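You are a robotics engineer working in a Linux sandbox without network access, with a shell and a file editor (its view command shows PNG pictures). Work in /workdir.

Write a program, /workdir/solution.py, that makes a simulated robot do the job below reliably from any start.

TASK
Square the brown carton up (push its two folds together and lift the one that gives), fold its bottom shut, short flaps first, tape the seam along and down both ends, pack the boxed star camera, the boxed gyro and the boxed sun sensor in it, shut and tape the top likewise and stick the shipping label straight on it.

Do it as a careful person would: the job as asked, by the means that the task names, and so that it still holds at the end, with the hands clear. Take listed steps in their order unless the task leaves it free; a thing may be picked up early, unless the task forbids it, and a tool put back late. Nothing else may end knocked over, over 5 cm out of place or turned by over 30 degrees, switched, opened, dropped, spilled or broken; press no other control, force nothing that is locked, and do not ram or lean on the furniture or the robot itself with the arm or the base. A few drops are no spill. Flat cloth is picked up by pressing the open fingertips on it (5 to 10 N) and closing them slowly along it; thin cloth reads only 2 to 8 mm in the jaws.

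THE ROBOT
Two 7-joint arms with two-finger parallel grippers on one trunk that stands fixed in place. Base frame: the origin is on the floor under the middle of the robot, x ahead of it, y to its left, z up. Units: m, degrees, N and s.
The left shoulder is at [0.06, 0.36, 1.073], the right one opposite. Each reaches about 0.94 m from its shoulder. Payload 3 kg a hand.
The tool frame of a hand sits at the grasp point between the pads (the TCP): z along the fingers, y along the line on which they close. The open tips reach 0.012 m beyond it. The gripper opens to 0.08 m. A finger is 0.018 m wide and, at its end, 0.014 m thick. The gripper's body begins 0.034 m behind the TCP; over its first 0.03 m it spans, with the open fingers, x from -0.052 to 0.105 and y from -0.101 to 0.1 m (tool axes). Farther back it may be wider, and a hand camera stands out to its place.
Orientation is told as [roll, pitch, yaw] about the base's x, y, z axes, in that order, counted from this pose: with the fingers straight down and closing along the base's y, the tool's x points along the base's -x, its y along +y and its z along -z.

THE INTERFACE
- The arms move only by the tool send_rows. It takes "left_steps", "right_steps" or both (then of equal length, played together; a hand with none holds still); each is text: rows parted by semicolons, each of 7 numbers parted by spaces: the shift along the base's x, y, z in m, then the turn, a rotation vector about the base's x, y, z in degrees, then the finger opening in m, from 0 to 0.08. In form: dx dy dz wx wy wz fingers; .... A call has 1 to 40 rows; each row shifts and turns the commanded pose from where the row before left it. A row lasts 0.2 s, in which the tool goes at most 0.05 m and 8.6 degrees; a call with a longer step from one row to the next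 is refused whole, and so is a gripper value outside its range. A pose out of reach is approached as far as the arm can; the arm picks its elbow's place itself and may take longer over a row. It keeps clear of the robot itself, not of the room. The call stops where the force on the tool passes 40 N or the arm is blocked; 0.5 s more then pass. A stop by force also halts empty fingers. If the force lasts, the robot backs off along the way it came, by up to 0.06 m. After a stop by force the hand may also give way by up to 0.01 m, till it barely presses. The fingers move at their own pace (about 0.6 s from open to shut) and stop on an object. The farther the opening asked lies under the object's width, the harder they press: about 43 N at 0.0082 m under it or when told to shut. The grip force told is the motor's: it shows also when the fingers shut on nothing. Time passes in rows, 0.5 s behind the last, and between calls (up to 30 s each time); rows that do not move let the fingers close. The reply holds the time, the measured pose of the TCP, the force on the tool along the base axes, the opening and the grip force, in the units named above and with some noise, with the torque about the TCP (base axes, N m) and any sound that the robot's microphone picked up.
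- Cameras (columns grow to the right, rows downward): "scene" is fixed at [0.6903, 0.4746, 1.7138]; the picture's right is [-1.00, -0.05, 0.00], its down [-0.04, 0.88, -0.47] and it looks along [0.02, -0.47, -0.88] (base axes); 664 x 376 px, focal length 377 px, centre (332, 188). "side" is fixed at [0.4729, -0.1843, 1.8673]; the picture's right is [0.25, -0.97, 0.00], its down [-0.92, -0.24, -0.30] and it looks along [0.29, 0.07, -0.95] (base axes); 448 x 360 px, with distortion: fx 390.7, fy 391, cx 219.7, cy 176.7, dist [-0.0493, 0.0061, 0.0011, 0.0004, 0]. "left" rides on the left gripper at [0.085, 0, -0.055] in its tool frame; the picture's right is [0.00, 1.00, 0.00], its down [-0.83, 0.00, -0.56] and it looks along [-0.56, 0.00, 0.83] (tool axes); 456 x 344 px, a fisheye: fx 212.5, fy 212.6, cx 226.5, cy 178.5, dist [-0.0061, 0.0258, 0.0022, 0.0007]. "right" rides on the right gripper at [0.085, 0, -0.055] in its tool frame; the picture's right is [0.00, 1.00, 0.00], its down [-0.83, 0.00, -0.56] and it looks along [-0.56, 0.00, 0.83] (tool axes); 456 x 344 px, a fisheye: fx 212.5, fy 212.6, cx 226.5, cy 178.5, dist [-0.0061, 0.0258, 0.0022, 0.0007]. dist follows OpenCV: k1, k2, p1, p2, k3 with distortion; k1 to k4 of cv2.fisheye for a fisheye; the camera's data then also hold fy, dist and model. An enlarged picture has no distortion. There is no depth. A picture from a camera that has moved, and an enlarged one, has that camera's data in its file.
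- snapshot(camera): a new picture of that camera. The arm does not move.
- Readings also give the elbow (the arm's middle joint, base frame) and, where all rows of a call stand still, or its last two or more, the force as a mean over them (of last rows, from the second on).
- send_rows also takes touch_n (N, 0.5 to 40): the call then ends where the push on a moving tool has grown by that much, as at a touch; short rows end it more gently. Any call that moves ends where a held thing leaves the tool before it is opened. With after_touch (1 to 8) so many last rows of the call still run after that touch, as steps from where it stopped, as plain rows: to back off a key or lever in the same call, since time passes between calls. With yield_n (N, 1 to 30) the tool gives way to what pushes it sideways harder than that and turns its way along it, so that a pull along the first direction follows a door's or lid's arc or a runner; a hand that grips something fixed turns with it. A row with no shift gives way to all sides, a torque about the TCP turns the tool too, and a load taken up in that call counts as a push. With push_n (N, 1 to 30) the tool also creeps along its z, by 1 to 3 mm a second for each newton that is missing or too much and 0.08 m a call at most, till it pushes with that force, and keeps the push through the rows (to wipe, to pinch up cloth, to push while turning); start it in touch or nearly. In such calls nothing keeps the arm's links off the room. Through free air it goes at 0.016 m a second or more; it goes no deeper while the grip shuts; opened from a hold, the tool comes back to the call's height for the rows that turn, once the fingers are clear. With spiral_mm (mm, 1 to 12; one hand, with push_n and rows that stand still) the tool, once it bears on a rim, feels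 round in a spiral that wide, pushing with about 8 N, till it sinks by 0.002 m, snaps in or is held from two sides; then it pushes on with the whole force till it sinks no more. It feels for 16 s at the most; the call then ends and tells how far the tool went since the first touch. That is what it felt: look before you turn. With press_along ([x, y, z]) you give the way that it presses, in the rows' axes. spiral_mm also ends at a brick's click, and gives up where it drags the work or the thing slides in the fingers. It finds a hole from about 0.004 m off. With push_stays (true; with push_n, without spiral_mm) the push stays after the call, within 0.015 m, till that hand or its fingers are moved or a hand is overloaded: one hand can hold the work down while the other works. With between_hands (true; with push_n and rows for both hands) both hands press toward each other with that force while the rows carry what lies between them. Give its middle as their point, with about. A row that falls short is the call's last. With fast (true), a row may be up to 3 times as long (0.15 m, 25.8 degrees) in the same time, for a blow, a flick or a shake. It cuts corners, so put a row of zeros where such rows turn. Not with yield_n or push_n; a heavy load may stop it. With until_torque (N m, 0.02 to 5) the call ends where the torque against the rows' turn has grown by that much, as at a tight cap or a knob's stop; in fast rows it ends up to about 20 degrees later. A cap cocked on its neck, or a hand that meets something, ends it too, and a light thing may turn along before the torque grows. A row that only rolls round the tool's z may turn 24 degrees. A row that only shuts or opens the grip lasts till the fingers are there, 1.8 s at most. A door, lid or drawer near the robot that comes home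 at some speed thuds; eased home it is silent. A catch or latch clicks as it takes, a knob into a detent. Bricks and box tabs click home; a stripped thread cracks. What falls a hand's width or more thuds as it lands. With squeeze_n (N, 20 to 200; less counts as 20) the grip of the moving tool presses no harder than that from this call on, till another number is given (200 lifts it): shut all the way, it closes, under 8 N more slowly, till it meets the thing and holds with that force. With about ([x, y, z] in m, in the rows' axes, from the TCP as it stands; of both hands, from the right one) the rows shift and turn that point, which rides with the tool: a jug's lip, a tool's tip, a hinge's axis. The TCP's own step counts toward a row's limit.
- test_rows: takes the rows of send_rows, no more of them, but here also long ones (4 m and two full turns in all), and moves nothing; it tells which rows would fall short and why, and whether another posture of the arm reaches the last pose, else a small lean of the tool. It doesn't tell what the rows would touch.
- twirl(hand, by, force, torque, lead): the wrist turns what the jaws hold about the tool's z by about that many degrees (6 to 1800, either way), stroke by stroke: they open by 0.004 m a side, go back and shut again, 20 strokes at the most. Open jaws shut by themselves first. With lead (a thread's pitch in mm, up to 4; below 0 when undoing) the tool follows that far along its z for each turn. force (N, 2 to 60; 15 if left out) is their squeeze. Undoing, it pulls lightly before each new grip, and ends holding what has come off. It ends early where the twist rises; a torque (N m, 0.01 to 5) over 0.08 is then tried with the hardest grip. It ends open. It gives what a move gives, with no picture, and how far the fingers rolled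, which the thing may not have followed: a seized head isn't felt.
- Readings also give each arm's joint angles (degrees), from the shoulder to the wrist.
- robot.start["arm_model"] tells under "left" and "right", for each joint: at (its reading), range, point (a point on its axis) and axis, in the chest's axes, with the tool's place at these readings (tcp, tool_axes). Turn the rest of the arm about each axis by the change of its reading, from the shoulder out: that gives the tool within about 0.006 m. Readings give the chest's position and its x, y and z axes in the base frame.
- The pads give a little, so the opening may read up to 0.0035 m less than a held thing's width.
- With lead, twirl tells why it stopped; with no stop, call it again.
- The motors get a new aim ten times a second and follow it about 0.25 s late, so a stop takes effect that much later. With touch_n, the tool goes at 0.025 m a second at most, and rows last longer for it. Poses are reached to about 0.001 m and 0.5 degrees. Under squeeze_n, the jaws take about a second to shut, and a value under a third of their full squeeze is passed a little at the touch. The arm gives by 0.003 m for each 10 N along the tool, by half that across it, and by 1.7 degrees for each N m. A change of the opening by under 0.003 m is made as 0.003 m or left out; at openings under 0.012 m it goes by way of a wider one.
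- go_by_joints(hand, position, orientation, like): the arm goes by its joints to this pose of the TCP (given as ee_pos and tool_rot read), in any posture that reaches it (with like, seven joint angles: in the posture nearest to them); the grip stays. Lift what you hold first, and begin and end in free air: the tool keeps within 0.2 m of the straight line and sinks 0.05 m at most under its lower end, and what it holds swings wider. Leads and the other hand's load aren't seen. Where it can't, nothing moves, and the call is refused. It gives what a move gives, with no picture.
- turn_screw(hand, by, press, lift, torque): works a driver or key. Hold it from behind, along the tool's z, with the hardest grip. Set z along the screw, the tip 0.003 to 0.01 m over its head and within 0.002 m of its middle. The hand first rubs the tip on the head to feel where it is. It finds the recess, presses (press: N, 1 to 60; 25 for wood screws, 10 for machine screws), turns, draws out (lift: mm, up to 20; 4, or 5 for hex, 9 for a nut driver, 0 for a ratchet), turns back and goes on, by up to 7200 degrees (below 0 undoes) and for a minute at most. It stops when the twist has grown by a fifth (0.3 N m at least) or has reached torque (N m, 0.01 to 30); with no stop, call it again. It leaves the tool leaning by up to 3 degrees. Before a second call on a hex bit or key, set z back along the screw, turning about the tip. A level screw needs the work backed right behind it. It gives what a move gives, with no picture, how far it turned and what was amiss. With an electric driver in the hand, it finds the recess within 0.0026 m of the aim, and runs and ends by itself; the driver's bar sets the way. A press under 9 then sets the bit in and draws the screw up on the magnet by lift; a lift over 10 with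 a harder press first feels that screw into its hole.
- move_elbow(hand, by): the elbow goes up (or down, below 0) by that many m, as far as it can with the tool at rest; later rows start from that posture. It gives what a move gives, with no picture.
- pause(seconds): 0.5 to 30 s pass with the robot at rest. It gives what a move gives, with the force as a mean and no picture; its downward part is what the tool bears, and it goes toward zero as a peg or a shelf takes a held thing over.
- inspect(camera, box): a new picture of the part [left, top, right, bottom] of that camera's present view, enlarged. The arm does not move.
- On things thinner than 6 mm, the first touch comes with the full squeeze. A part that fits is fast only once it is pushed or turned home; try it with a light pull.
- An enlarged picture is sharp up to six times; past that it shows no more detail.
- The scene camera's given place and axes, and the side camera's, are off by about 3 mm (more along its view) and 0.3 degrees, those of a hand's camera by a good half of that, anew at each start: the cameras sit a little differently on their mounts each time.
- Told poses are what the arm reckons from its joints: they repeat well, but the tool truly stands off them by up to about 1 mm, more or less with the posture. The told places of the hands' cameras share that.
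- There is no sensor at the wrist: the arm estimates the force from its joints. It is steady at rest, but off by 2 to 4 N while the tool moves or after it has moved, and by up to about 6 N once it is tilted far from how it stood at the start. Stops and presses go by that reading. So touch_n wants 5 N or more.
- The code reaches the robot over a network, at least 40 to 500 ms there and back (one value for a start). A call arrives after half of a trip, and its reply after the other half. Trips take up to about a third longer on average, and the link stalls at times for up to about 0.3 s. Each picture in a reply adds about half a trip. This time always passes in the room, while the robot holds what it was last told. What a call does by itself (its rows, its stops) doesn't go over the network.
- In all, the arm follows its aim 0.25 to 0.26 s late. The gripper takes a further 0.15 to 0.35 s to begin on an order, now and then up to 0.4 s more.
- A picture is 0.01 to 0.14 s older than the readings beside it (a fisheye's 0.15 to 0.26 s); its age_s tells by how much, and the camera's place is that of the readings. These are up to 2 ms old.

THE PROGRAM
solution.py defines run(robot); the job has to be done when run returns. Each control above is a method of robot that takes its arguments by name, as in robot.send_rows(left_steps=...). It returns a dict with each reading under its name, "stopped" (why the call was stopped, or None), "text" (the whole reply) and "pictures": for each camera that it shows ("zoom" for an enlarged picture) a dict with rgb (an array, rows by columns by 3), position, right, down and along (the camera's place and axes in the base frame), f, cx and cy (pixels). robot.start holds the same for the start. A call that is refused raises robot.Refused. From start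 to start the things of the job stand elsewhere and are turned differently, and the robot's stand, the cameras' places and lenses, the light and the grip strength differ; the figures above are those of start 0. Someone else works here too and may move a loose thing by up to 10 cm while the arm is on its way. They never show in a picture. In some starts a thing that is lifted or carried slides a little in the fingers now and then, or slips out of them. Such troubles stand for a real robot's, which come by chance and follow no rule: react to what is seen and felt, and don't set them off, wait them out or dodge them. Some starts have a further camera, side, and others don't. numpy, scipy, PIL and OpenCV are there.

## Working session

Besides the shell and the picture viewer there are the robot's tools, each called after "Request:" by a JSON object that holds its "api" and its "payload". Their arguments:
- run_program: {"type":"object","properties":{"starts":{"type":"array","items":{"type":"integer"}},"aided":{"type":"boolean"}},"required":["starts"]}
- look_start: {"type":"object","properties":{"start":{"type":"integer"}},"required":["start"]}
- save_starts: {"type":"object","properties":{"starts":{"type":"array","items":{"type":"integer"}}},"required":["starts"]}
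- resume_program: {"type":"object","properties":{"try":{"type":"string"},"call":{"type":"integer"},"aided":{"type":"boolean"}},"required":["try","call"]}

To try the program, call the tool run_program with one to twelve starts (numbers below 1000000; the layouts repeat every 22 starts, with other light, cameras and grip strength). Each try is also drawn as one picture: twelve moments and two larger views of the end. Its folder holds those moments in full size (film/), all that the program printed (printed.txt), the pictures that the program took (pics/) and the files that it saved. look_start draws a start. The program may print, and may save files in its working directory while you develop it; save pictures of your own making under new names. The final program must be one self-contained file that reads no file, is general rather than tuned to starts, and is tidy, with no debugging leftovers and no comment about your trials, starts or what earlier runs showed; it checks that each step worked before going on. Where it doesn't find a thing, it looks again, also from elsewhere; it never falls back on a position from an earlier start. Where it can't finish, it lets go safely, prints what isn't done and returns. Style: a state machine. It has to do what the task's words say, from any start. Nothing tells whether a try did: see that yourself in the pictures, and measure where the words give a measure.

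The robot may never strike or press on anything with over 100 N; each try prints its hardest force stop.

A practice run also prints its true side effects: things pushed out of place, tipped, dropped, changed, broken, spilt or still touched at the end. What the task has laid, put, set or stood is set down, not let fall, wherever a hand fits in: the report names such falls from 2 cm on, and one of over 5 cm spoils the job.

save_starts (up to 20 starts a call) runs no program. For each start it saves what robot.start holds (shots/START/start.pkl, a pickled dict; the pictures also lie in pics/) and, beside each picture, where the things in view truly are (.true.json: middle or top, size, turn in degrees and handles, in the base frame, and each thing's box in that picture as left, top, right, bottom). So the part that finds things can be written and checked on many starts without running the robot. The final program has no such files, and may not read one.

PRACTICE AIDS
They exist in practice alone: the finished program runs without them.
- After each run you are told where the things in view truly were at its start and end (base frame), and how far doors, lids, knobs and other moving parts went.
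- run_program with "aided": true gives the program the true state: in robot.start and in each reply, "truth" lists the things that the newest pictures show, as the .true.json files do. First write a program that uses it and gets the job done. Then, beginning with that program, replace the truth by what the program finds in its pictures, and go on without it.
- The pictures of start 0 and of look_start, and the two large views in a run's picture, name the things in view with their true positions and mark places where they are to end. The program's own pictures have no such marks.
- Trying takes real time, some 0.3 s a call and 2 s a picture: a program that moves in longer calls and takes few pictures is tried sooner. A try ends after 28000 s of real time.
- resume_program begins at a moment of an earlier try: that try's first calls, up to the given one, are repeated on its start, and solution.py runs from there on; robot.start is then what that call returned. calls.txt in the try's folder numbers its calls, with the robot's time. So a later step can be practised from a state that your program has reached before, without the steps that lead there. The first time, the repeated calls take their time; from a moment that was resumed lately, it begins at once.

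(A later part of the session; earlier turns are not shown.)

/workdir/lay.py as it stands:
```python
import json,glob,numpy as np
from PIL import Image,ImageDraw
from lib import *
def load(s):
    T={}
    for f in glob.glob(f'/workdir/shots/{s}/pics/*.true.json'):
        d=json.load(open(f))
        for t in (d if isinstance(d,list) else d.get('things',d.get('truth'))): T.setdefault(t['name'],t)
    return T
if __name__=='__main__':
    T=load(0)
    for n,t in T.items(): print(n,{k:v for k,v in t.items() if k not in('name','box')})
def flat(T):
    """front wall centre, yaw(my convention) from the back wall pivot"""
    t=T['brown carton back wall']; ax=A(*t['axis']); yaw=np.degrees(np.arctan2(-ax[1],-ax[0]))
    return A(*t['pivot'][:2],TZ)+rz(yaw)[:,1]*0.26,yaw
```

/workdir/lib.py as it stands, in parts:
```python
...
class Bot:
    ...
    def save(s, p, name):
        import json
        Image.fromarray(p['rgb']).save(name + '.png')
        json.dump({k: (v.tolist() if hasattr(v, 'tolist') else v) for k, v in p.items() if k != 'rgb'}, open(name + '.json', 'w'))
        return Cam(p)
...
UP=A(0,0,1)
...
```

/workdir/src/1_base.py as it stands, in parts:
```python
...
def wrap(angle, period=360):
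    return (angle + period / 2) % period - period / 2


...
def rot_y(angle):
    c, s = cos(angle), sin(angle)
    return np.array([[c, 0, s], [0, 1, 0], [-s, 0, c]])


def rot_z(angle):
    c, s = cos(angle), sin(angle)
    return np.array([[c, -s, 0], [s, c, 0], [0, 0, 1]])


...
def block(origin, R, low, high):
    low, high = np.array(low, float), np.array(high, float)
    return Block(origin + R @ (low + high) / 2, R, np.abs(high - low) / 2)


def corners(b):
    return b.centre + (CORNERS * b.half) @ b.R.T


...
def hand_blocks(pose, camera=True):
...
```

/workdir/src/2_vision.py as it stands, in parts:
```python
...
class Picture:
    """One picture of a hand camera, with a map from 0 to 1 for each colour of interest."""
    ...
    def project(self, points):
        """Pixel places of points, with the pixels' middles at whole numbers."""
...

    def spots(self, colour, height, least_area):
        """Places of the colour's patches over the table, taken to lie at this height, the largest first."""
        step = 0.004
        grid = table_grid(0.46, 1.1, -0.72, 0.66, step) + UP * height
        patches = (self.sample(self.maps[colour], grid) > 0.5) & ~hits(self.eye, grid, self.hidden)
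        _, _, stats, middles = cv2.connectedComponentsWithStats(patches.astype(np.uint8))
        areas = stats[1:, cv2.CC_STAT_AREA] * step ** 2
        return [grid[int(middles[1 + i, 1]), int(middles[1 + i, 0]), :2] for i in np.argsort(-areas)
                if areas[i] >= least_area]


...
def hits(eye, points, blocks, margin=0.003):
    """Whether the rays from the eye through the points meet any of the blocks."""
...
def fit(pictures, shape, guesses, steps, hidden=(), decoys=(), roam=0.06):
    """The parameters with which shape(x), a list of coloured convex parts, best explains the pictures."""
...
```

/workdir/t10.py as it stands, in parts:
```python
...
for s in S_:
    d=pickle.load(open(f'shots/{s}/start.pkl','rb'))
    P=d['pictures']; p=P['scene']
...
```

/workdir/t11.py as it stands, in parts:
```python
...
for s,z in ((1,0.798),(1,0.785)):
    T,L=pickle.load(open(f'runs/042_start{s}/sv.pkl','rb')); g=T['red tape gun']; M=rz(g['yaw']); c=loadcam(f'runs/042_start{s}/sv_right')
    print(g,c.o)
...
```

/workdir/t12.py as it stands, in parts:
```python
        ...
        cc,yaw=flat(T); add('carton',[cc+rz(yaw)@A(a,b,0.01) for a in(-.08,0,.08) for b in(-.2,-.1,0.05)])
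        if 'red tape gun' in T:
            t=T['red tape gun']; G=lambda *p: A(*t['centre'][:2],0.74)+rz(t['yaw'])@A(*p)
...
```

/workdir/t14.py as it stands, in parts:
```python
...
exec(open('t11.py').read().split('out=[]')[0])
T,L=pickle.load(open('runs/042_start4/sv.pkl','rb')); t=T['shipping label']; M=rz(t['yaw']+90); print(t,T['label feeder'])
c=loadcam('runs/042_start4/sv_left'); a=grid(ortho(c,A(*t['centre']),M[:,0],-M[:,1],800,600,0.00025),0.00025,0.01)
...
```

```bash
cd /workdir && cat > src/3_things.py <<'E'


# ---------------------------------------------------------------- the things on the table

Box = namedtuple("Box", "colour size")
BOXES = {"gyro": Box("blue", vec(0.075, 0.052, 0.04)), "sun sensor": Box("yellow", vec(0.07, 0.045, 0.032)),
         "star camera": Box("green", vec(0.095, 0.052, 0.042))}
HALF_LENGTH, HALF_WIDTH, CARD, FLAP = 0.11, 0.075, 0.0035, 0.075
HALF_TUBE = 0.1265
RIM = {"bottom": TABLE + 0.1735, "top": TABLE + 0.0995}
FEEDER_TOP = TABLE + 0.075
CIRCLE = np.array([vec(cos(a), sin(a), 0) for a in range(0, 360, 15)])


def placed(x, height=TABLE):
    """Origin and axes of a thing whose parameters begin with x, y and turn."""
    return vec(x[0], x[1], height), rot_z(x[2])


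def box_blocks(name, x):
    size = BOXES[name].size
    return [block(*placed(x, x[3]), size * (-0.5, -0.5, 0), size * (0.5, 0.5, 1))]


def box_shape(name):
    return lambda x: [(BOXES[name].colour, corners(box_blocks(name, x)[0]))]


def gun_blocks(x):
    return [block(*placed(x), (-0.153, -0.028, 0.013), (-0.026, -0.006, 0.045)),
            block(*placed(x), (-0.002, -0.046, 0), (0.074, 0.063, 0.056)),
            block(*placed(x), (-0.018, -0.03, 0), (0.09, 0.047, 0.056)),
            block(*placed(x), (-0.04, -0.063, 0), (0.154, -0.005, 0.056))]


def gun_shape(x):
    origin, M = placed(x)
    hub = origin + M @ vec(0.036, 0.0085, 0)
    roll = np.vstack([hub + CIRCLE * 0.054 + UP * z for z in (0.005, 0.053)])
    return [("red", corners(gun_blocks(x)[0])), (None, roll), ("red", hub + CIRCLE * 0.037 + UP * 0.056)]


def label_parts(origin, M, colour=None):
    """The label, with its barcode end toward -x of these axes."""
    return [(colour, corners(block(origin, M, (-0.057, -0.038, 0), (0.057, 0.038, 0)))),
            ("red", corners(block(origin, M, (-0.0115, -0.0335, 0), (0.0045, 0.0335, 0))))]


def feeder_blocks(x):
    return [block(*placed(x), (-0.03, -0.06, 0), (0.085, 0.06, 0.074)),
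            block(*placed(x), (-0.057, -0.038, 0.07), (0, 0.038, 0.075))]


def feeder_shape(x):
    return [("dark", corners(feeder_blocks(x)[0]))] + label_parts(*placed(x, FEEDER_TOP))


def leaflet_plane(x):
    origin, M = placed(x, TABLE + 0.133)
    return origin, M @ rot_y(36)


def leaflet_blocks(x):
    return [block(*leaflet_plane(x), (-0.005, -0.21, -0.165), (0.01, 0.21, 0.165))]


def leaflet_shape(x):
    return [("card", corners(block(*leaflet_plane(x), (0, low, -0.148), (0, high, -0.078))))
            for low, high in ((0.06, 0.145), (-0.153, -0.052))]


def tube_ring(x):
    """The four folds of the carton lying on a long wall (middle x[:2]), opened from flat by the angle x[3]."""
    origin, M = placed(x)
    half = M[:, 1] * (HALF_LENGTH + CARD * sin(x[3]))
    rise = 2 * HALF_WIDTH * (UP * sin(x[3]) - M[:, 1] * cos(x[3])) + UP * 2 * CARD
    return np.array([origin - half, origin + half, origin + half + rise, origin - half + rise])


def tube_shape(x):
    ring, along = tube_ring(x), rot_z(x[2])[:, 0] * HALF_TUBE
    return [("card", np.vstack([ring[[i - 1, i]] + along, ring[[i - 1, i]] - along])) for i in range(4)]


def tube_blocks(x):
    origin, M = placed(x)
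    ring = (tube_ring(x) - origin) @ M
    return [block(origin, M, ring.min(0) - (HALF_TUBE, 0, 0), ring.max(0) + (HALF_TUBE, 0, 0))]


def on_end_blocks(x):
    """The carton standing on a short wall (walls' middle x[:2]), its open end toward -x of its axes."""
    return [block(*placed(x), (-HALF_TUBE, -HALF_WIDTH - CARD, 0), (0.058, HALF_WIDTH + CARD, 2 * (HALF_LENGTH + CARD)))]


def on_end_shape(x):
    return [("card", corners(on_end_blocks(x)[0]))]


def standing_shape(end):
    """The carton with this end up. x: middle, turn, shear, and how far the short and the long flaps lean in.

    The seam runs along y of its axes; of each pair of flaps, the one on the positive side comes first.
    """
    def shape(x):
        rim, M = placed(x, RIM[end])
        seam, across = M[:, 1], rot_z(x[2] + x[3])[:, 0]
        ring = np.array([i * (HALF_LENGTH + CARD) * seam + j * (HALF_WIDTH + CARD) * across
                         for i in (-1, 1) for j in (-1, 1)])
        parts = [np.vstack([ring + rim + UP * CARD, ring + placed(x)[0]])]
        for lean, side in zip(x[4:6], (1, -1)):
            edge = rim + side * (HALF_LENGTH + CARD / 2) * seam + np.outer((-1, 1), across * HALF_WIDTH)
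            parts.append(np.vstack([edge, edge + FLAP * (UP * cos(lean) - side * seam * sin(lean))]))
        for lean, side in zip(x[6:8], (1, -1)):
            edge = rim + UP * CARD + side * (HALF_WIDTH + CARD / 2) * across + np.outer((-1, 1), seam * HALF_LENGTH)
            parts.append(np.vstack([edge, edge + FLAP * (UP * cos(lean) - side * M[:, 0] * sin(lean))]))
        return [("card", points) for points in parts]
    return shape


def standing_blocks(end, x):
    origin, M = placed(x)
    parts = [(points - origin) @ M for _, points in standing_shape(end)(x)]
    return [block(origin, M, points.min(0), points.max(0)) for points in parts]


def turned_guesses(spot, turns, *rest):
    return [(*spot, turn, *rest) for turn in turns]


def find_box(pictures, name, near=None, hidden=()):
    """Fit of a box that stands on the table: near a place, or wherever its colour shows."""
    colour, size = BOXES[name]
    spots = [near[:2]] if near is not None else [s for p in pictures for s in p.spots(colour, size[2] * 0.8, 6e-4)[:2]]
    fits = [fit(pictures, box_shape(name), turned_guesses(spot, (0, 45, 90, 135), TABLE), (0.01, 0.01, 15, 0), hidden)
            for spot in distinct(spots)]
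    return best_fit(fits)


def find_gun(pictures, near=None, hidden=()):
    if near is not None:
        return best_fit([fit(pictures, gun_shape, [near], (0.01, 0.01, 5), hidden)])
    fits = []
    for spot in distinct([s for p in pictures for s in p.spots("red", 0.05, 2.5e-3)[:3]]):
        guesses = [(*(spot - (rot_z(turn) @ vec(0.036, 0.0085, 0))[:2]), turn) for turn in range(0, 360, 30)]
        fits.append(fit(pictures, gun_shape, guesses, (0.01, 0.01, 8), hidden, roam=0.12))
    return best_fit(fits)


def find_feeder(pictures, near=None, hidden=()):
    if near is not None:
        return best_fit([fit(pictures, feeder_shape, [near], (0.008, 0.008, 5), hidden)])
    spots = distinct([s for p in pictures for s in p.spots("red", FEEDER_TOP - TABLE, 3e-4, 2e-3)[:3]])
    return best_fit([fit(pictures, feeder_shape, turned_guesses(spot, range(0, 360, 45)), (0.008, 0.008, 10), hidden)
                     for spot in spots])


def find_leaflet(pictures, hidden):
    spots = [s for p in pictures for s in p.spots("card", 0.04, 2e-3, 0.012, hidden) if s[0] > 0.85]
    guesses = [(*(spot + (0.067, side)), 0) for spot in distinct(spots) for side in (0.1, -0.1)]
    return best_fit([fit(pictures, leaflet_shape, [g], (0.01, 0.02, 5), hidden) for g in guesses], match=0.6)


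def find_flat_carton(pictures, hidden):
    fits = []
    for spot in distinct([s for p in pictures for s in p.spots("card", 0.01, 0.03, hidden=hidden)[:1]], 0.08):
        guesses = [(*(spot + 0.075 * rot_z(turn)[:2, 1]), turn, 2) for turn in (0, -30, 30)]
        fits.append(fit(pictures, tube_shape, guesses, (0.015, 0.015, 6, 0), hidden))
    return best_fit(fits)


def distinct(spots, apart=0.04):
    kept = []
    for spot in spots:
        if all(np.linalg.norm(spot - other) > apart for other in kept):
            kept.append(spot)
    return kept


def best_fit(fits, match=0.8, seen=0.45):
    """Parameters of the best of the fits that explain the pictures well enough, or None."""
    good = [f for f in fits if f.match > match and f.seen > seen]
    return max(good, key=lambda f: f.match * f.seen).x if good else None
E
python3 - <<'E'
import re
s=open('/workdir/src/2_vision.py').read()
s=s.replace('''    def spots(self, colour, height, least_area):''','''    def spots(self, colour, height, least_area, most_area=1.0, hidden=()):''')
s=s.replace('''& ~hits(self.eye, grid, self.hidden)
''','''& ~hits(self.eye, grid, [*self.hidden, *hidden])
''')
s=s.replace('''                if areas[i] >= least_area]''','''                if least_area <= areas[i] <= most_area]''')
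open('/workdir/src/2_vision.py','w').write(s)
E
cat > build.sh <<'E'
#!/bin/bash
cd /workdir && cat src/[0-9]*.py > job.py
E
chmod +x build.sh; ./build.sh
cat > pt.py <<'E'
"""offline perception helpers"""
import json,pickle,time,sys
import job; from job import *
from PIL import Image
np.set_printoptions(precision=4,suppress=True,linewidth=200)
def data(path):
    p=json.load(open(path+'.json')); p['rgb']=np.array(Image.open(path+'.png').convert('RGB')); return p
def pose_of(L,h): return Pose(np.array(L[h+'_ee_pos']),Rotation.from_euler('xyz',L[h+'_tool_rot'],degrees=True).as_matrix()@FINGERS_DOWN,L[h+'_grip_width'])
def overlay(pic,parts,k=2,im=None,col=(255,0,255)):
    if im is None: im=cv2.resize(pic.rgb.clip(0,255).astype(np.uint8),None,fx=k,fy=k,interpolation=cv2.INTER_CUBIC)
    for c,P in parts:
        from scipy.spatial import ConvexHull
        Q=np.vstack([P[i]*(1-t)+P[j]*t for i in range(len(P)) for j in range(i) for t in (0,.25,.5,.75,1)]) if len(P)<=8 else P
        uv=((pic.project(Q)+0.5)*k-0.5); h=cv2.convexHull(np.rint(uv*16).astype(np.int32))
        cv2.polylines(im,[h],True,col,1,cv2.LINE_AA,shift=4)
    return im
E
cat > p1.py <<'E'
from pt import *
import lay
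ims=[]
of=job.best_fit
def bf(fits,**k):
    bf.last=[(round(f.match,2),round(f.seen,2)) for f in fits]; return of(fits,**k)
job.best_fit=bf
for s in map(int,sys.argv[1:]):
    T,L=pickle.load(open(f'runs/042_start{s}/sv.pkl','rb')); T={**lay.load(s),**T}
    t0=time.time(); pics=[]
    for h in HANDS:
        o='right' if h=='left' else 'left'
        hid=hand_blocks(pose_of(L,h),False)+hand_blocks(pose_of(L,o))
        pics.append(Picture(data(f'runs/042_start{s}/sv_{h}'),hid))
    parts=[]; blocks=[]; print('start',s,'pics',round(time.time()-t0,2))
    def rep(n,x,t,per=360):
        global t0
        print(f'  {n:12s}',None if x is None else (np.round((x[:2]-t[:2])*1000,1),round(wrap(x[2]-t[2],per),1)),bf.last,round(time.time()-t0,1)); t0=time.time()
    g=find_gun(pics); t=T['red tape gun']; rep('gun',g,vec(*t['centre'][:2],t['yaw']))
    if g is not None: parts+=gun_shape(g); blocks+=gun_blocks(g)
    f=find_feeder(pics); t=T['shipping label']; rep('feeder',f,vec(*t['centre'][:2],t['yaw']+90))
    if f is not None: parts+=feeder_shape(f); blocks+=feeder_blocks(f)
    for n in BOXES:
        x=find_box(pics,n,hidden=blocks); t=T['boxed '+n]; rep(n,x,vec(*t['centre'][:2],t['yaw']),180)
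        if x is not None: parts+=box_shape(n)(x); blocks+=box_blocks(n,x)
    c=find_flat_carton(pics,blocks); p,y=lay.flat(T); rep('carton',c,vec(*p[:2],y))
    if c is not None: parts+=tube_shape(c); blocks+=tube_blocks(c)
    l=find_leaflet(pics,blocks); rep('leaflet',l,vec(1.026,-0.022,8))
    if l is not None: parts+=leaflet_shape(l)+[(None,corners(leaflet_blocks(l)[0]))]
    ims.append(np.hstack([overlay(p,parts) for p in pics]))
Image.fromarray(np.vstack(ims[:2])).save('v/a.png')
E
python3 p1.py 1 6
```

```text
start 1 pics 0.06
  gun          (array([1.3, 1.3]), np.float64(1.0)) [(np.float64(0.4), np.float64(0.61)), (np.float64(0.89), np.float64(0.87))] 0.5
  feeder       (array([-0.2,  2.3]), np.float64(-0.5)) [(np.float64(0.86), np.float64(0.75))] 0.2
  gyro         (array([-0.7,  2.1]), np.float64(3.8)) [(np.float64(0.89), np.float64(0.88))] 0.1
  sun sensor   (array([-0.2,  3.2]), np.float64(1.5)) [(np.float64(0.83), np.float64(0.85))] 0.1
  star camera  (array([ 0.9, -2.7]), np.float64(-1.7)) [(np.float64(0.94), np.float64(0.87)), (np.float64(0.93), np.float64(0.87))] 0.2
  carton       (array([1.6, 1.1]), np.float64(0.0)) [(np.float64(0.99), np.float64(0.94))] 0.2
  leaflet      (array([ 3.8, -3. ]), np.float64(-2.0)) [(np.float64(0.67), np.float64(0.51)), (np.float64(0.34), np.float64(0.37)), (np.float64(0.42), np.float64(0.21)), (np.float64(0.67), np.float64(0.51))] 0.4
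start 6 pics 0.04
  gun          (array([-2.4,  0.5]), np.float64(1.2)) [(np.float64(0.41), np.float64(0.49)), (np.float64(0.92), np.float64(0.82))] 0.4
  feeder       (array([-2.5, -2.6]), np.float64(-2.3)) [(np.float64(0.85), np.float64(0.75))] 0.2
  gyro         (array([-3.1, -1.5]), np.float64(-2.0)) [(np.float64(0.87), np.float64(0.84))] 0.1
  sun sensor   (array([-4.1, -1.5]), np.float64(-1.5)) [(np.float64(0.85), np.float64(0.83))] 0.1
  star camera  (array([-1.7, -2. ]), np.float64(-2.3)) [(np.float64(0.95), np.float64(0.87)), (np.float64(0.95), np.float64(0.88))] 0.2
  carton       (array([-1.2, -1. ]), np.float64(0.1)) [(np.float64(0.98), np.float64(0.95))] 0.1
  leaflet      None [(np.float64(0.38), np.float64(0.34)), (np.float64(0.62), np.float64(0.44)), (np.float64(0.62), np.float64(0.45)), (np.float64(0.29), np.float64(0.23))] 0.4
```

View /workdir/v/a.png

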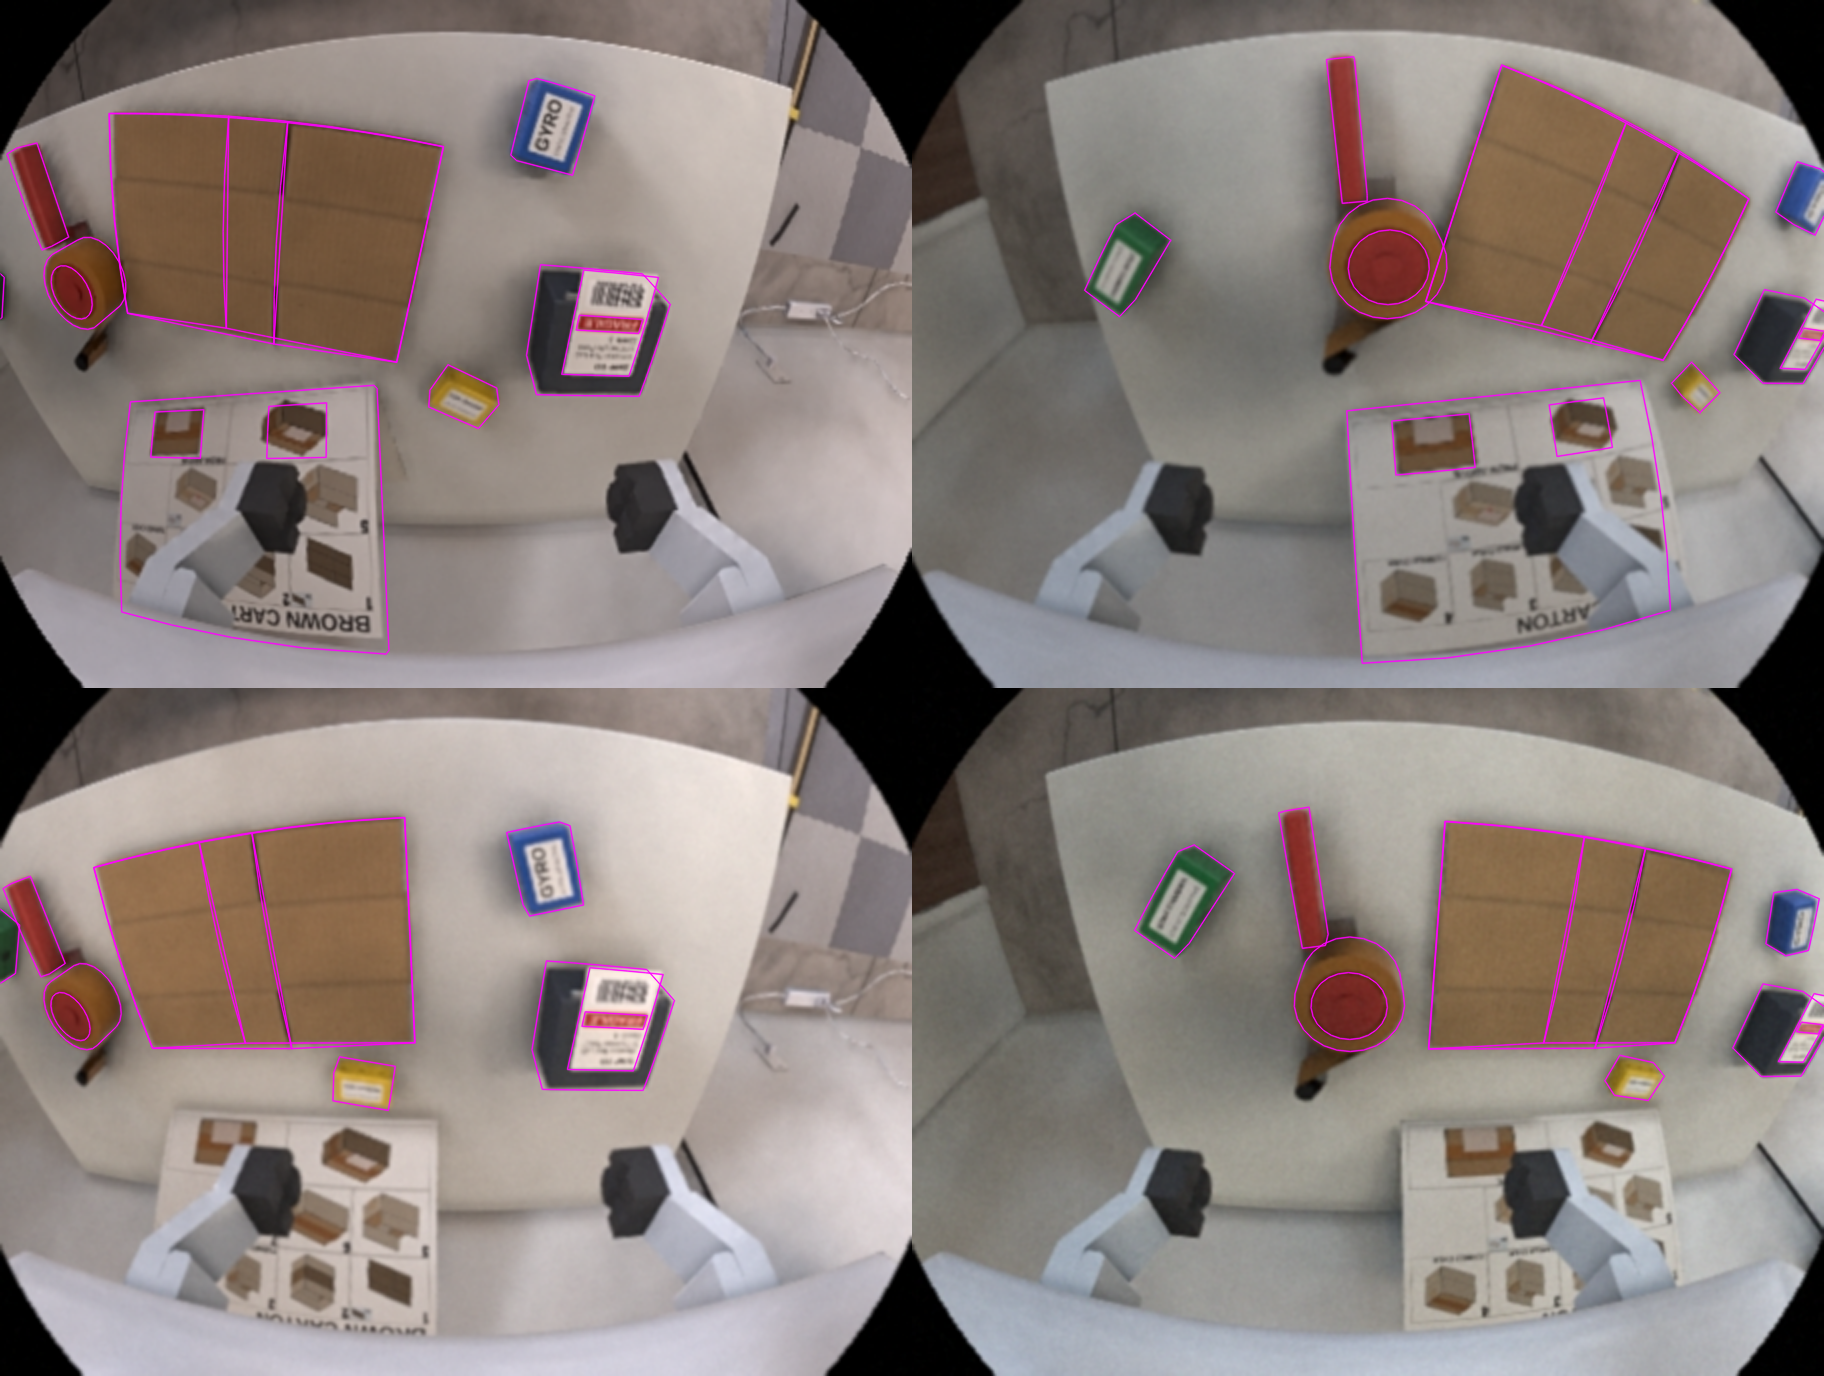

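```bash
cd /workdir && sed -i 's/def best_fit(fits, match=0.8, seen=0.45)/def best_fit(fits, match=0.7, seen=0.45)/; s/for g in guesses\], match=0.6)/for g in guesses], 0.5, 0.25)/' src/3_things.py && ./build.sh && cat > p2.py <<'E'
from pt import *
import lay,glob,os
of=job.best_fit
def bf(fits,*a,**k):
    bf.last=sorted([(float(round(f.match,2)),float(round(f.seen,2))) for f in fits])[::-1][:2]; return of(fits,*a,**k)
job.best_fit=bf
def run(s,T,L,D):
    pics=[]
    for h in HANDS:
        o='right' if h=='left' else 'left'
        pics.append(Picture(D[h],hand_blocks(pose_of(L,h),False)+hand_blocks(pose_of(L,o))))
    blocks=[]; out=[]
    def rep(n,x,t,per=360):
        if x is None: out.append(f'{n}:None{bf.last[:1]}'); return
        e=(x[:2]-t[:2])*1000; out.append(f'{n}:{e[0]:.0f},{e[1]:.0f},{wrap(x[2]-t[2],per):.0f}°({bf.last[0][0]})')
    tr=lambda n,d=0: vec(*T[n]['centre'][:2],T[n]['yaw']+d) if n in T else vec(9,9,9)
    g=find_gun(pics); rep('gun',g,tr('red tape gun'))
    if g is not None: blocks+=gun_blocks(g)
    f=find_feeder(pics); rep('feed',f,tr('shipping label',90))
    if f is not None: blocks+=feeder_blocks(f)
    for n in BOXES:
        x=find_box(pics,n,hidden=blocks); rep(n[:4],x,tr('boxed '+n),180)
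        if x is not None: blocks+=box_blocks(n,x)
    c=find_flat_carton(pics,blocks); p,y=lay.flat(T); rep('cart',c,vec(*p[:2],y))
    if c is not None: blocks+=tube_blocks(c)
    l=find_leaflet(pics,blocks); rep('leaf',l,vec(1.0,0,0))
    print(s,' '.join(out))
if sys.argv[1]=='sv':
  for s in range(11):
    T,L=pickle.load(open(f'runs/042_start{s}/sv.pkl','rb')); T={**lay.load(s),**T}
    run(s,T,L,{h:data(f'runs/042_start{s}/sv_{h}') for h in HANDS})
else:
  for s in sorted(map(int,os.listdir('shots'))):
    L=pickle.load(open(f'shots/{s}/start.pkl','rb')); run(s,lay.load(s),L,L['pictures'])
E
python3 p2.py sv; python3 p2.py shots
```

```text
0 gun:3,0,1°(0.92) feed:-1,-2,-0°(0.85) gyro:-1,-3,0°(0.91) sun :-0,-3,1°(0.96) star:5,-3,-1°(0.93) cart:3,-0,0°(0.98) leaf:77,-98,-11°(0.64)
1 gun:1,1,1°(0.89) feed:-0,2,-0°(0.86) gyro:-1,2,4°(0.89) sun :-0,3,2°(0.83) star:1,-3,-2°(0.94) cart:2,1,0°(0.99) leaf:30,-25,6°(0.67)
2 gun:1,2,1°(0.92) feed:1,-1,-0°(0.83) gyro:-1,-1,3°(0.85) sun :0,-2,0°(0.89) star:-1,1,1°(0.92) cart:1,1,0°(0.98) leaf:10,65,-16°(0.61)
3 gun:3,1,1°(0.9) feed:2,-1,0°(0.83) gyro:-0,-1,3°(0.84) sun :1,-0,-0°(0.84) star:3,-1,1°(0.93) cart:3,2,0°(0.98) leaf:9,110,-5°(0.64)
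4 gun:2,2,1°(0.91) feed:2,0,-1°(0.85) gyro:1,2,4°(0.9) sun :2,2,1°(0.88) star:0,0,-2°(0.97) cart:4,2,-0°(0.98) leaf:38,91,-11°(0.59)
5 gun:4,-0,0°(0.93) feed:2,0,-1°(0.86) gyro:2,2,2°(0.91) sun :3,2,0°(0.92) star:5,-3,2°(0.97) cart:4,0,0°(0.99) leaf:26,47,-17°(0.62)
6 gun:-2,0,1°(0.92) feed:-2,-3,-2°(0.85) gyro:-3,-1,-2°(0.87) sun :-4,-1,-1°(0.85) star:-2,-2,-2°(0.95) cart:-1,-1,0°(0.98) leaf:87,38,-2°(0.62)
7 gun:3,-0,1°(0.88) feed:2,-4,1°(0.85) gyro:4,1,-3°(0.84) sun :2,-0,-2°(0.82) star:3,-3,2°(0.94) cart:4,-1,0°(0.98) leaf:44,109,0°(0.51)
8 gun:-1,5,2°(0.88) feed:-2,1,2°(0.84) gyro:-3,2,5°(0.84) sun :-2,3,4°(0.9) star:0,1,2°(0.89) cart:0,3,-0°(0.98) leaf:69,-45,1°(0.63)
9 gun:-1,2,1°(0.9) feed:2,1,-1°(0.86) gyro:-0,2,3°(0.89) sun :-0,1,-0°(0.85) star:0,1,1°(0.9) cart:2,0,-0°(0.99) leaf:3,-6,-5°(0.66)
10 gun:2,5,1°(0.87) feed:1,1,-0°(0.84) gyro:2,1,1°(0.87) sun :3,1,-0°(0.88) star:0,4,2°(0.91) cart:3,2,0°(0.98) leaf:91,58,4°(0.61)
0 gun:5,-0,-1°(0.86) feed:1,-1,-2°(0.82) gyro:-1,-3,-2°(0.91) sun :1,-2,-2°(0.91) star:9,-4,-1°(0.97) cart:5,-1,0°(0.98) leaf:90,-96,-11°(0.66)
1 gun:-0,1,1°(0.89) feed:1,4,1°(0.89) gyro:-2,2,2°(0.93) sun :2,4,-2°(0.75) star:1,-2,-4°(0.87) cart:1,2,-0°(0.99) leaf:30,-23,9°(0.68)
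2 gun:-0,3,2°(0.92) feed:None[] gyro:-1,-2,4°(0.89) sun :-1,-2,-2°(0.79) star:-1,1,-0°(0.88) cart:3,3,-0°(0.98) leaf:14,61,-19°(0.63)
3 gun:5,2,2°(0.88) feed:None[] gyro:3,2,6°(0.87) sun :5,2,4°(0.79) star:5,-1,-3°(0.95) cart:7,0,-1°(0.99) leaf:18,107,-10°(0.64)
4 gun:1,4,2°(0.9) feed:1,0,0°(0.79) gyro:1,3,2°(0.91) sun :3,1,2°(0.78) star:1,-2,4°(0.95) cart:4,2,-0°(0.98) leaf:86,38,83°(0.69)
5 gun:5,0,1°(0.93) feed:4,4,2°(0.89) gyro:2,3,2°(0.93) sun :2,3,-1°(0.86) star:5,-2,2°(0.97) cart:4,1,-0°(0.99) leaf:142,191,-41°(0.71)
6 gun:-3,2,2°(0.91) feed:-2,-3,-0°(0.85) gyro:-2,-2,-2°(0.9) sun :-1,-4,1°(0.87) star:-1,-2,-2°(0.94) cart:-1,-1,0°(0.98) leaf:74,41,2°(0.69)
7 gun:2,1,3°(0.81) feed:5,-3,-4°(0.85) gyro:6,3,-7°(0.76) sun :3,1,-4°(0.8) star:5,-3,-2°(0.92) cart:5,-1,0°(0.98) leaf:99,113,-5°(0.78)
8 gun:1,6,4°(0.85) feed:3,5,-3°(0.86) gyro:-2,1,3°(0.9) sun :0,3,-0°(0.89) star:4,-1,3°(0.97) cart:3,2,-0°(0.98) leaf:88,-48,-2°(0.68)
9 gun:-1,1,1°(0.88) feed:4,0,0°(0.87) gyro:-1,1,0°(0.93) sun :2,1,0°(0.86) star:1,1,-1°(0.96) cart:2,-1,-0°(0.99) leaf:3,-4,-4°(0.7)
10 gun:1,6,1°(0.83) feed:2,-1,0°(0.8) gyro:0,1,6°(0.9) sun :-0,1,-1°(0.8) star:None[(0.87, 0.38)] cart:3,2,0°(0.98) leaf:173,-27,78°(0.72)
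11 gun:-0,1,1°(0.93) feed:3,-2,0°(0.88) gyro:1,1,7°(0.89) sun :0,-3,1°(0.76) star:0,-2,3°(0.94) cart:3,-0,-0°(0.99) leaf:91,43,-1°(0.7)
12 gun:-3,3,1°(0.89) feed:None[] gyro:-4,2,-5°(0.85) sun :-5,0,4°(0.73) star:-1,1,2°(0.93) cart:1,0,-1°(0.98) leaf:33,83,-2°(0.58)
13 gun:3,0,2°(0.93) feed:5,1,-0°(0.85) gyro:1,2,6°(0.81) sun :-0,2,0°(0.87) star:2,-8,-2°(0.98) cart:3,1,-1°(0.99) leaf:154,1,75°(0.65)
14 gun:3,1,1°(0.87) feed:1,-0,-1°(0.85) gyro:3,-0,0°(0.91) sun :6,-0,4°(0.77) star:None[(0.9, 0.28)] cart:5,-2,-0°(0.98) leaf:None[(0.62, 0.22)]
15 gun:None[(0.79, 0.33)] feed:None[(0.12, 0.09)] gyro:-1,4,-2°(0.85) sun :3,5,-2°(0.76) star:-0,-4,0°(0.97) cart:1,-1,-0°(0.98) leaf:137,1,-6°(0.72)
16 gun:-0,1,0°(0.92) feed:None[] gyro:-1,1,5°(0.89) sun :-1,-1,1°(0.94) star:-0,-0,-0°(0.9) cart:1,-0,-1°(0.99) leaf:66,-49,-10°(0.76)
17 gun:-8134,-9455,-10°(0.89) feed:3,-1,1°(0.84) gyro:4,3,-11°(0.72) sun :-2,1,-3°(0.84) star:1,1,-0°(0.96) cart:4,1,-0°(0.98) leaf:None[(0.59, 0.24)]
18 gun:1,1,2°(0.89) feed:None[(0.6, 0.07)] gyro:4,4,-3°(0.89) sun :5,3,-0°(0.83) star:-1,-2,-2°(0.93) cart:3,1,-1°(0.99) leaf:57,53,-8°(0.68)
19 gun:0,4,2°(0.8) feed:-2,-1,-1°(0.79) gyro:-3,1,4°(0.84) sun :-2,-0,-2°(0.77) star:None[(0.93, 0.28)] cart:2,1,-0°(0.97) leaf:None[(0.63, 0.19)]
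20 gun:-1,4,1°(0.84) feed:None[] gyro:0,3,5°(0.72) sun :-2,4,2°(0.78) star:0,2,-1°(0.81) cart:3,2,-1°(0.98) leaf:105,27,-8°(0.76)
21 gun:-8198,-9221,13°(0.9) feed:2,-3,-3°(0.75) gyro:-1,1,2°(0.88) sun :1,-2,-4°(0.71) star:2,-0,-2°(0.95) cart:4,1,0°(0.98) leaf:96,-34,1°(0.67)
22 gun:2,4,2°(0.85) feed:-1,1,-2°(0.81) gyro:-2,3,0°(0.88) sun :-0,1,-1°(0.92) star:-0,-1,-3°(0.93) cart:4,-1,-1°(0.99) leaf:71,-92,-5°(0.66)
23 gun:-0,-1,1°(0.93) feed:4,-1,-0°(0.85) gyro:1,-1,1°(0.89) sun :2,-2,-3°(0.81) star:-2,-5,-3°(0.95) cart:3,-3,-1°(0.99) leaf:55,-37,-4°(0.63)
24 gun:-2,5,1°(0.91) feed:-1,4,-1°(0.78) gyro:-4,0,3°(0.88) sun :-3,1,-3°(0.8) star:-2,2,2°(0.92) cart:1,5,-0°(0.97) leaf:20,58,-22°(0.55)
25 gun:1,2,1°(0.87) feed:-2,-1,0°(0.8) gyro:-1,-2,7°(0.82) sun :-2,0,1°(0.81) star:1,-0,-1°(0.96) cart:3,0,-0°(0.99) leaf:10,111,-6°(0.58)
26 gun:-6,12,2°(0.85) feed:-2,0,0°(0.72) gyro:-3,3,0°(0.92) sun :-6,1,4°(0.72) star:-2,6,11°(0.88) cart:1,3,0°(0.97) leaf:35,88,-14°(0.59)
27 gun:-1,2,1°(0.94) feed:-2,-3,-1°(0.89) gyro:-2,-2,-2°(0.78) sun :-1,-1,5°(0.92) star:-0,0,1°(0.96) cart:-2,1,1°(0.98) leaf:21,49,-17°(0.66)
28 gun:2,3,3°(0.91) feed:None[(0.0, 0.0)] gyro:-1,1,2°(0.87) sun :-1,2,-0°(0.89) star:4,-7,-2°(0.97) cart:3,1,1°(0.99) leaf:107,37,-4°(0.74)
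29 gun:-1,4,2°(0.92) feed:-1,2,-2°(0.82) gyro:-2,-0,-2°(0.84) sun :-1,2,0°(0.87) star:-0,1,0°(0.94) cart:3,1,-1°(0.98) leaf:42,111,-3°(0.6)
30 gun:-2,5,2°(0.91) feed:-2,-3,-7°(0.87) gyro:-1,2,2°(0.9) sun :3,5,-0°(0.98) star:2,4,-0°(1.0) cart:3,2,-0°(0.98) leaf:81,-43,1°(0.84)
31 gun:-4,2,1°(0.89) feed:-3,-0,0°(0.83) gyro:-3,1,2°(0.92) sun :-4,0,2°(0.77) star:-2,0,1°(0.9) cart:0,-1,-0°(0.99) leaf:-13,4,3°(0.68)Traceback (most recent call last):
  File "/workdir/p2.py", line 34, in <module>
    L=pickle.load(open(f'shots/{s}/start.pkl','rb')); run(s,lay.load(s),L,L['pictures'])
                                                      ~~~^^^^^^^^^^^^^^^^^^^^^^^^^^^^^^^
  File "/workdir/p2.py", line 24, in run
    c=find_flat_carton(pics,blocks); p,y=lay.flat(T); rep('cart',c,vec(*p[:2],y))
                                         ~~~~~~~~^^^
  File "/workdir/lay.py", line 15, in flat
    t=T['brown carton back wall']; ax=A(*t['axis']); yaw=np.degrees(np.arctan2(-ax[1],-ax[0]))
      ~^^^^^^^^^^^^^^^^^^^^^^^^^^
KeyError: 'brown carton back wall'
```

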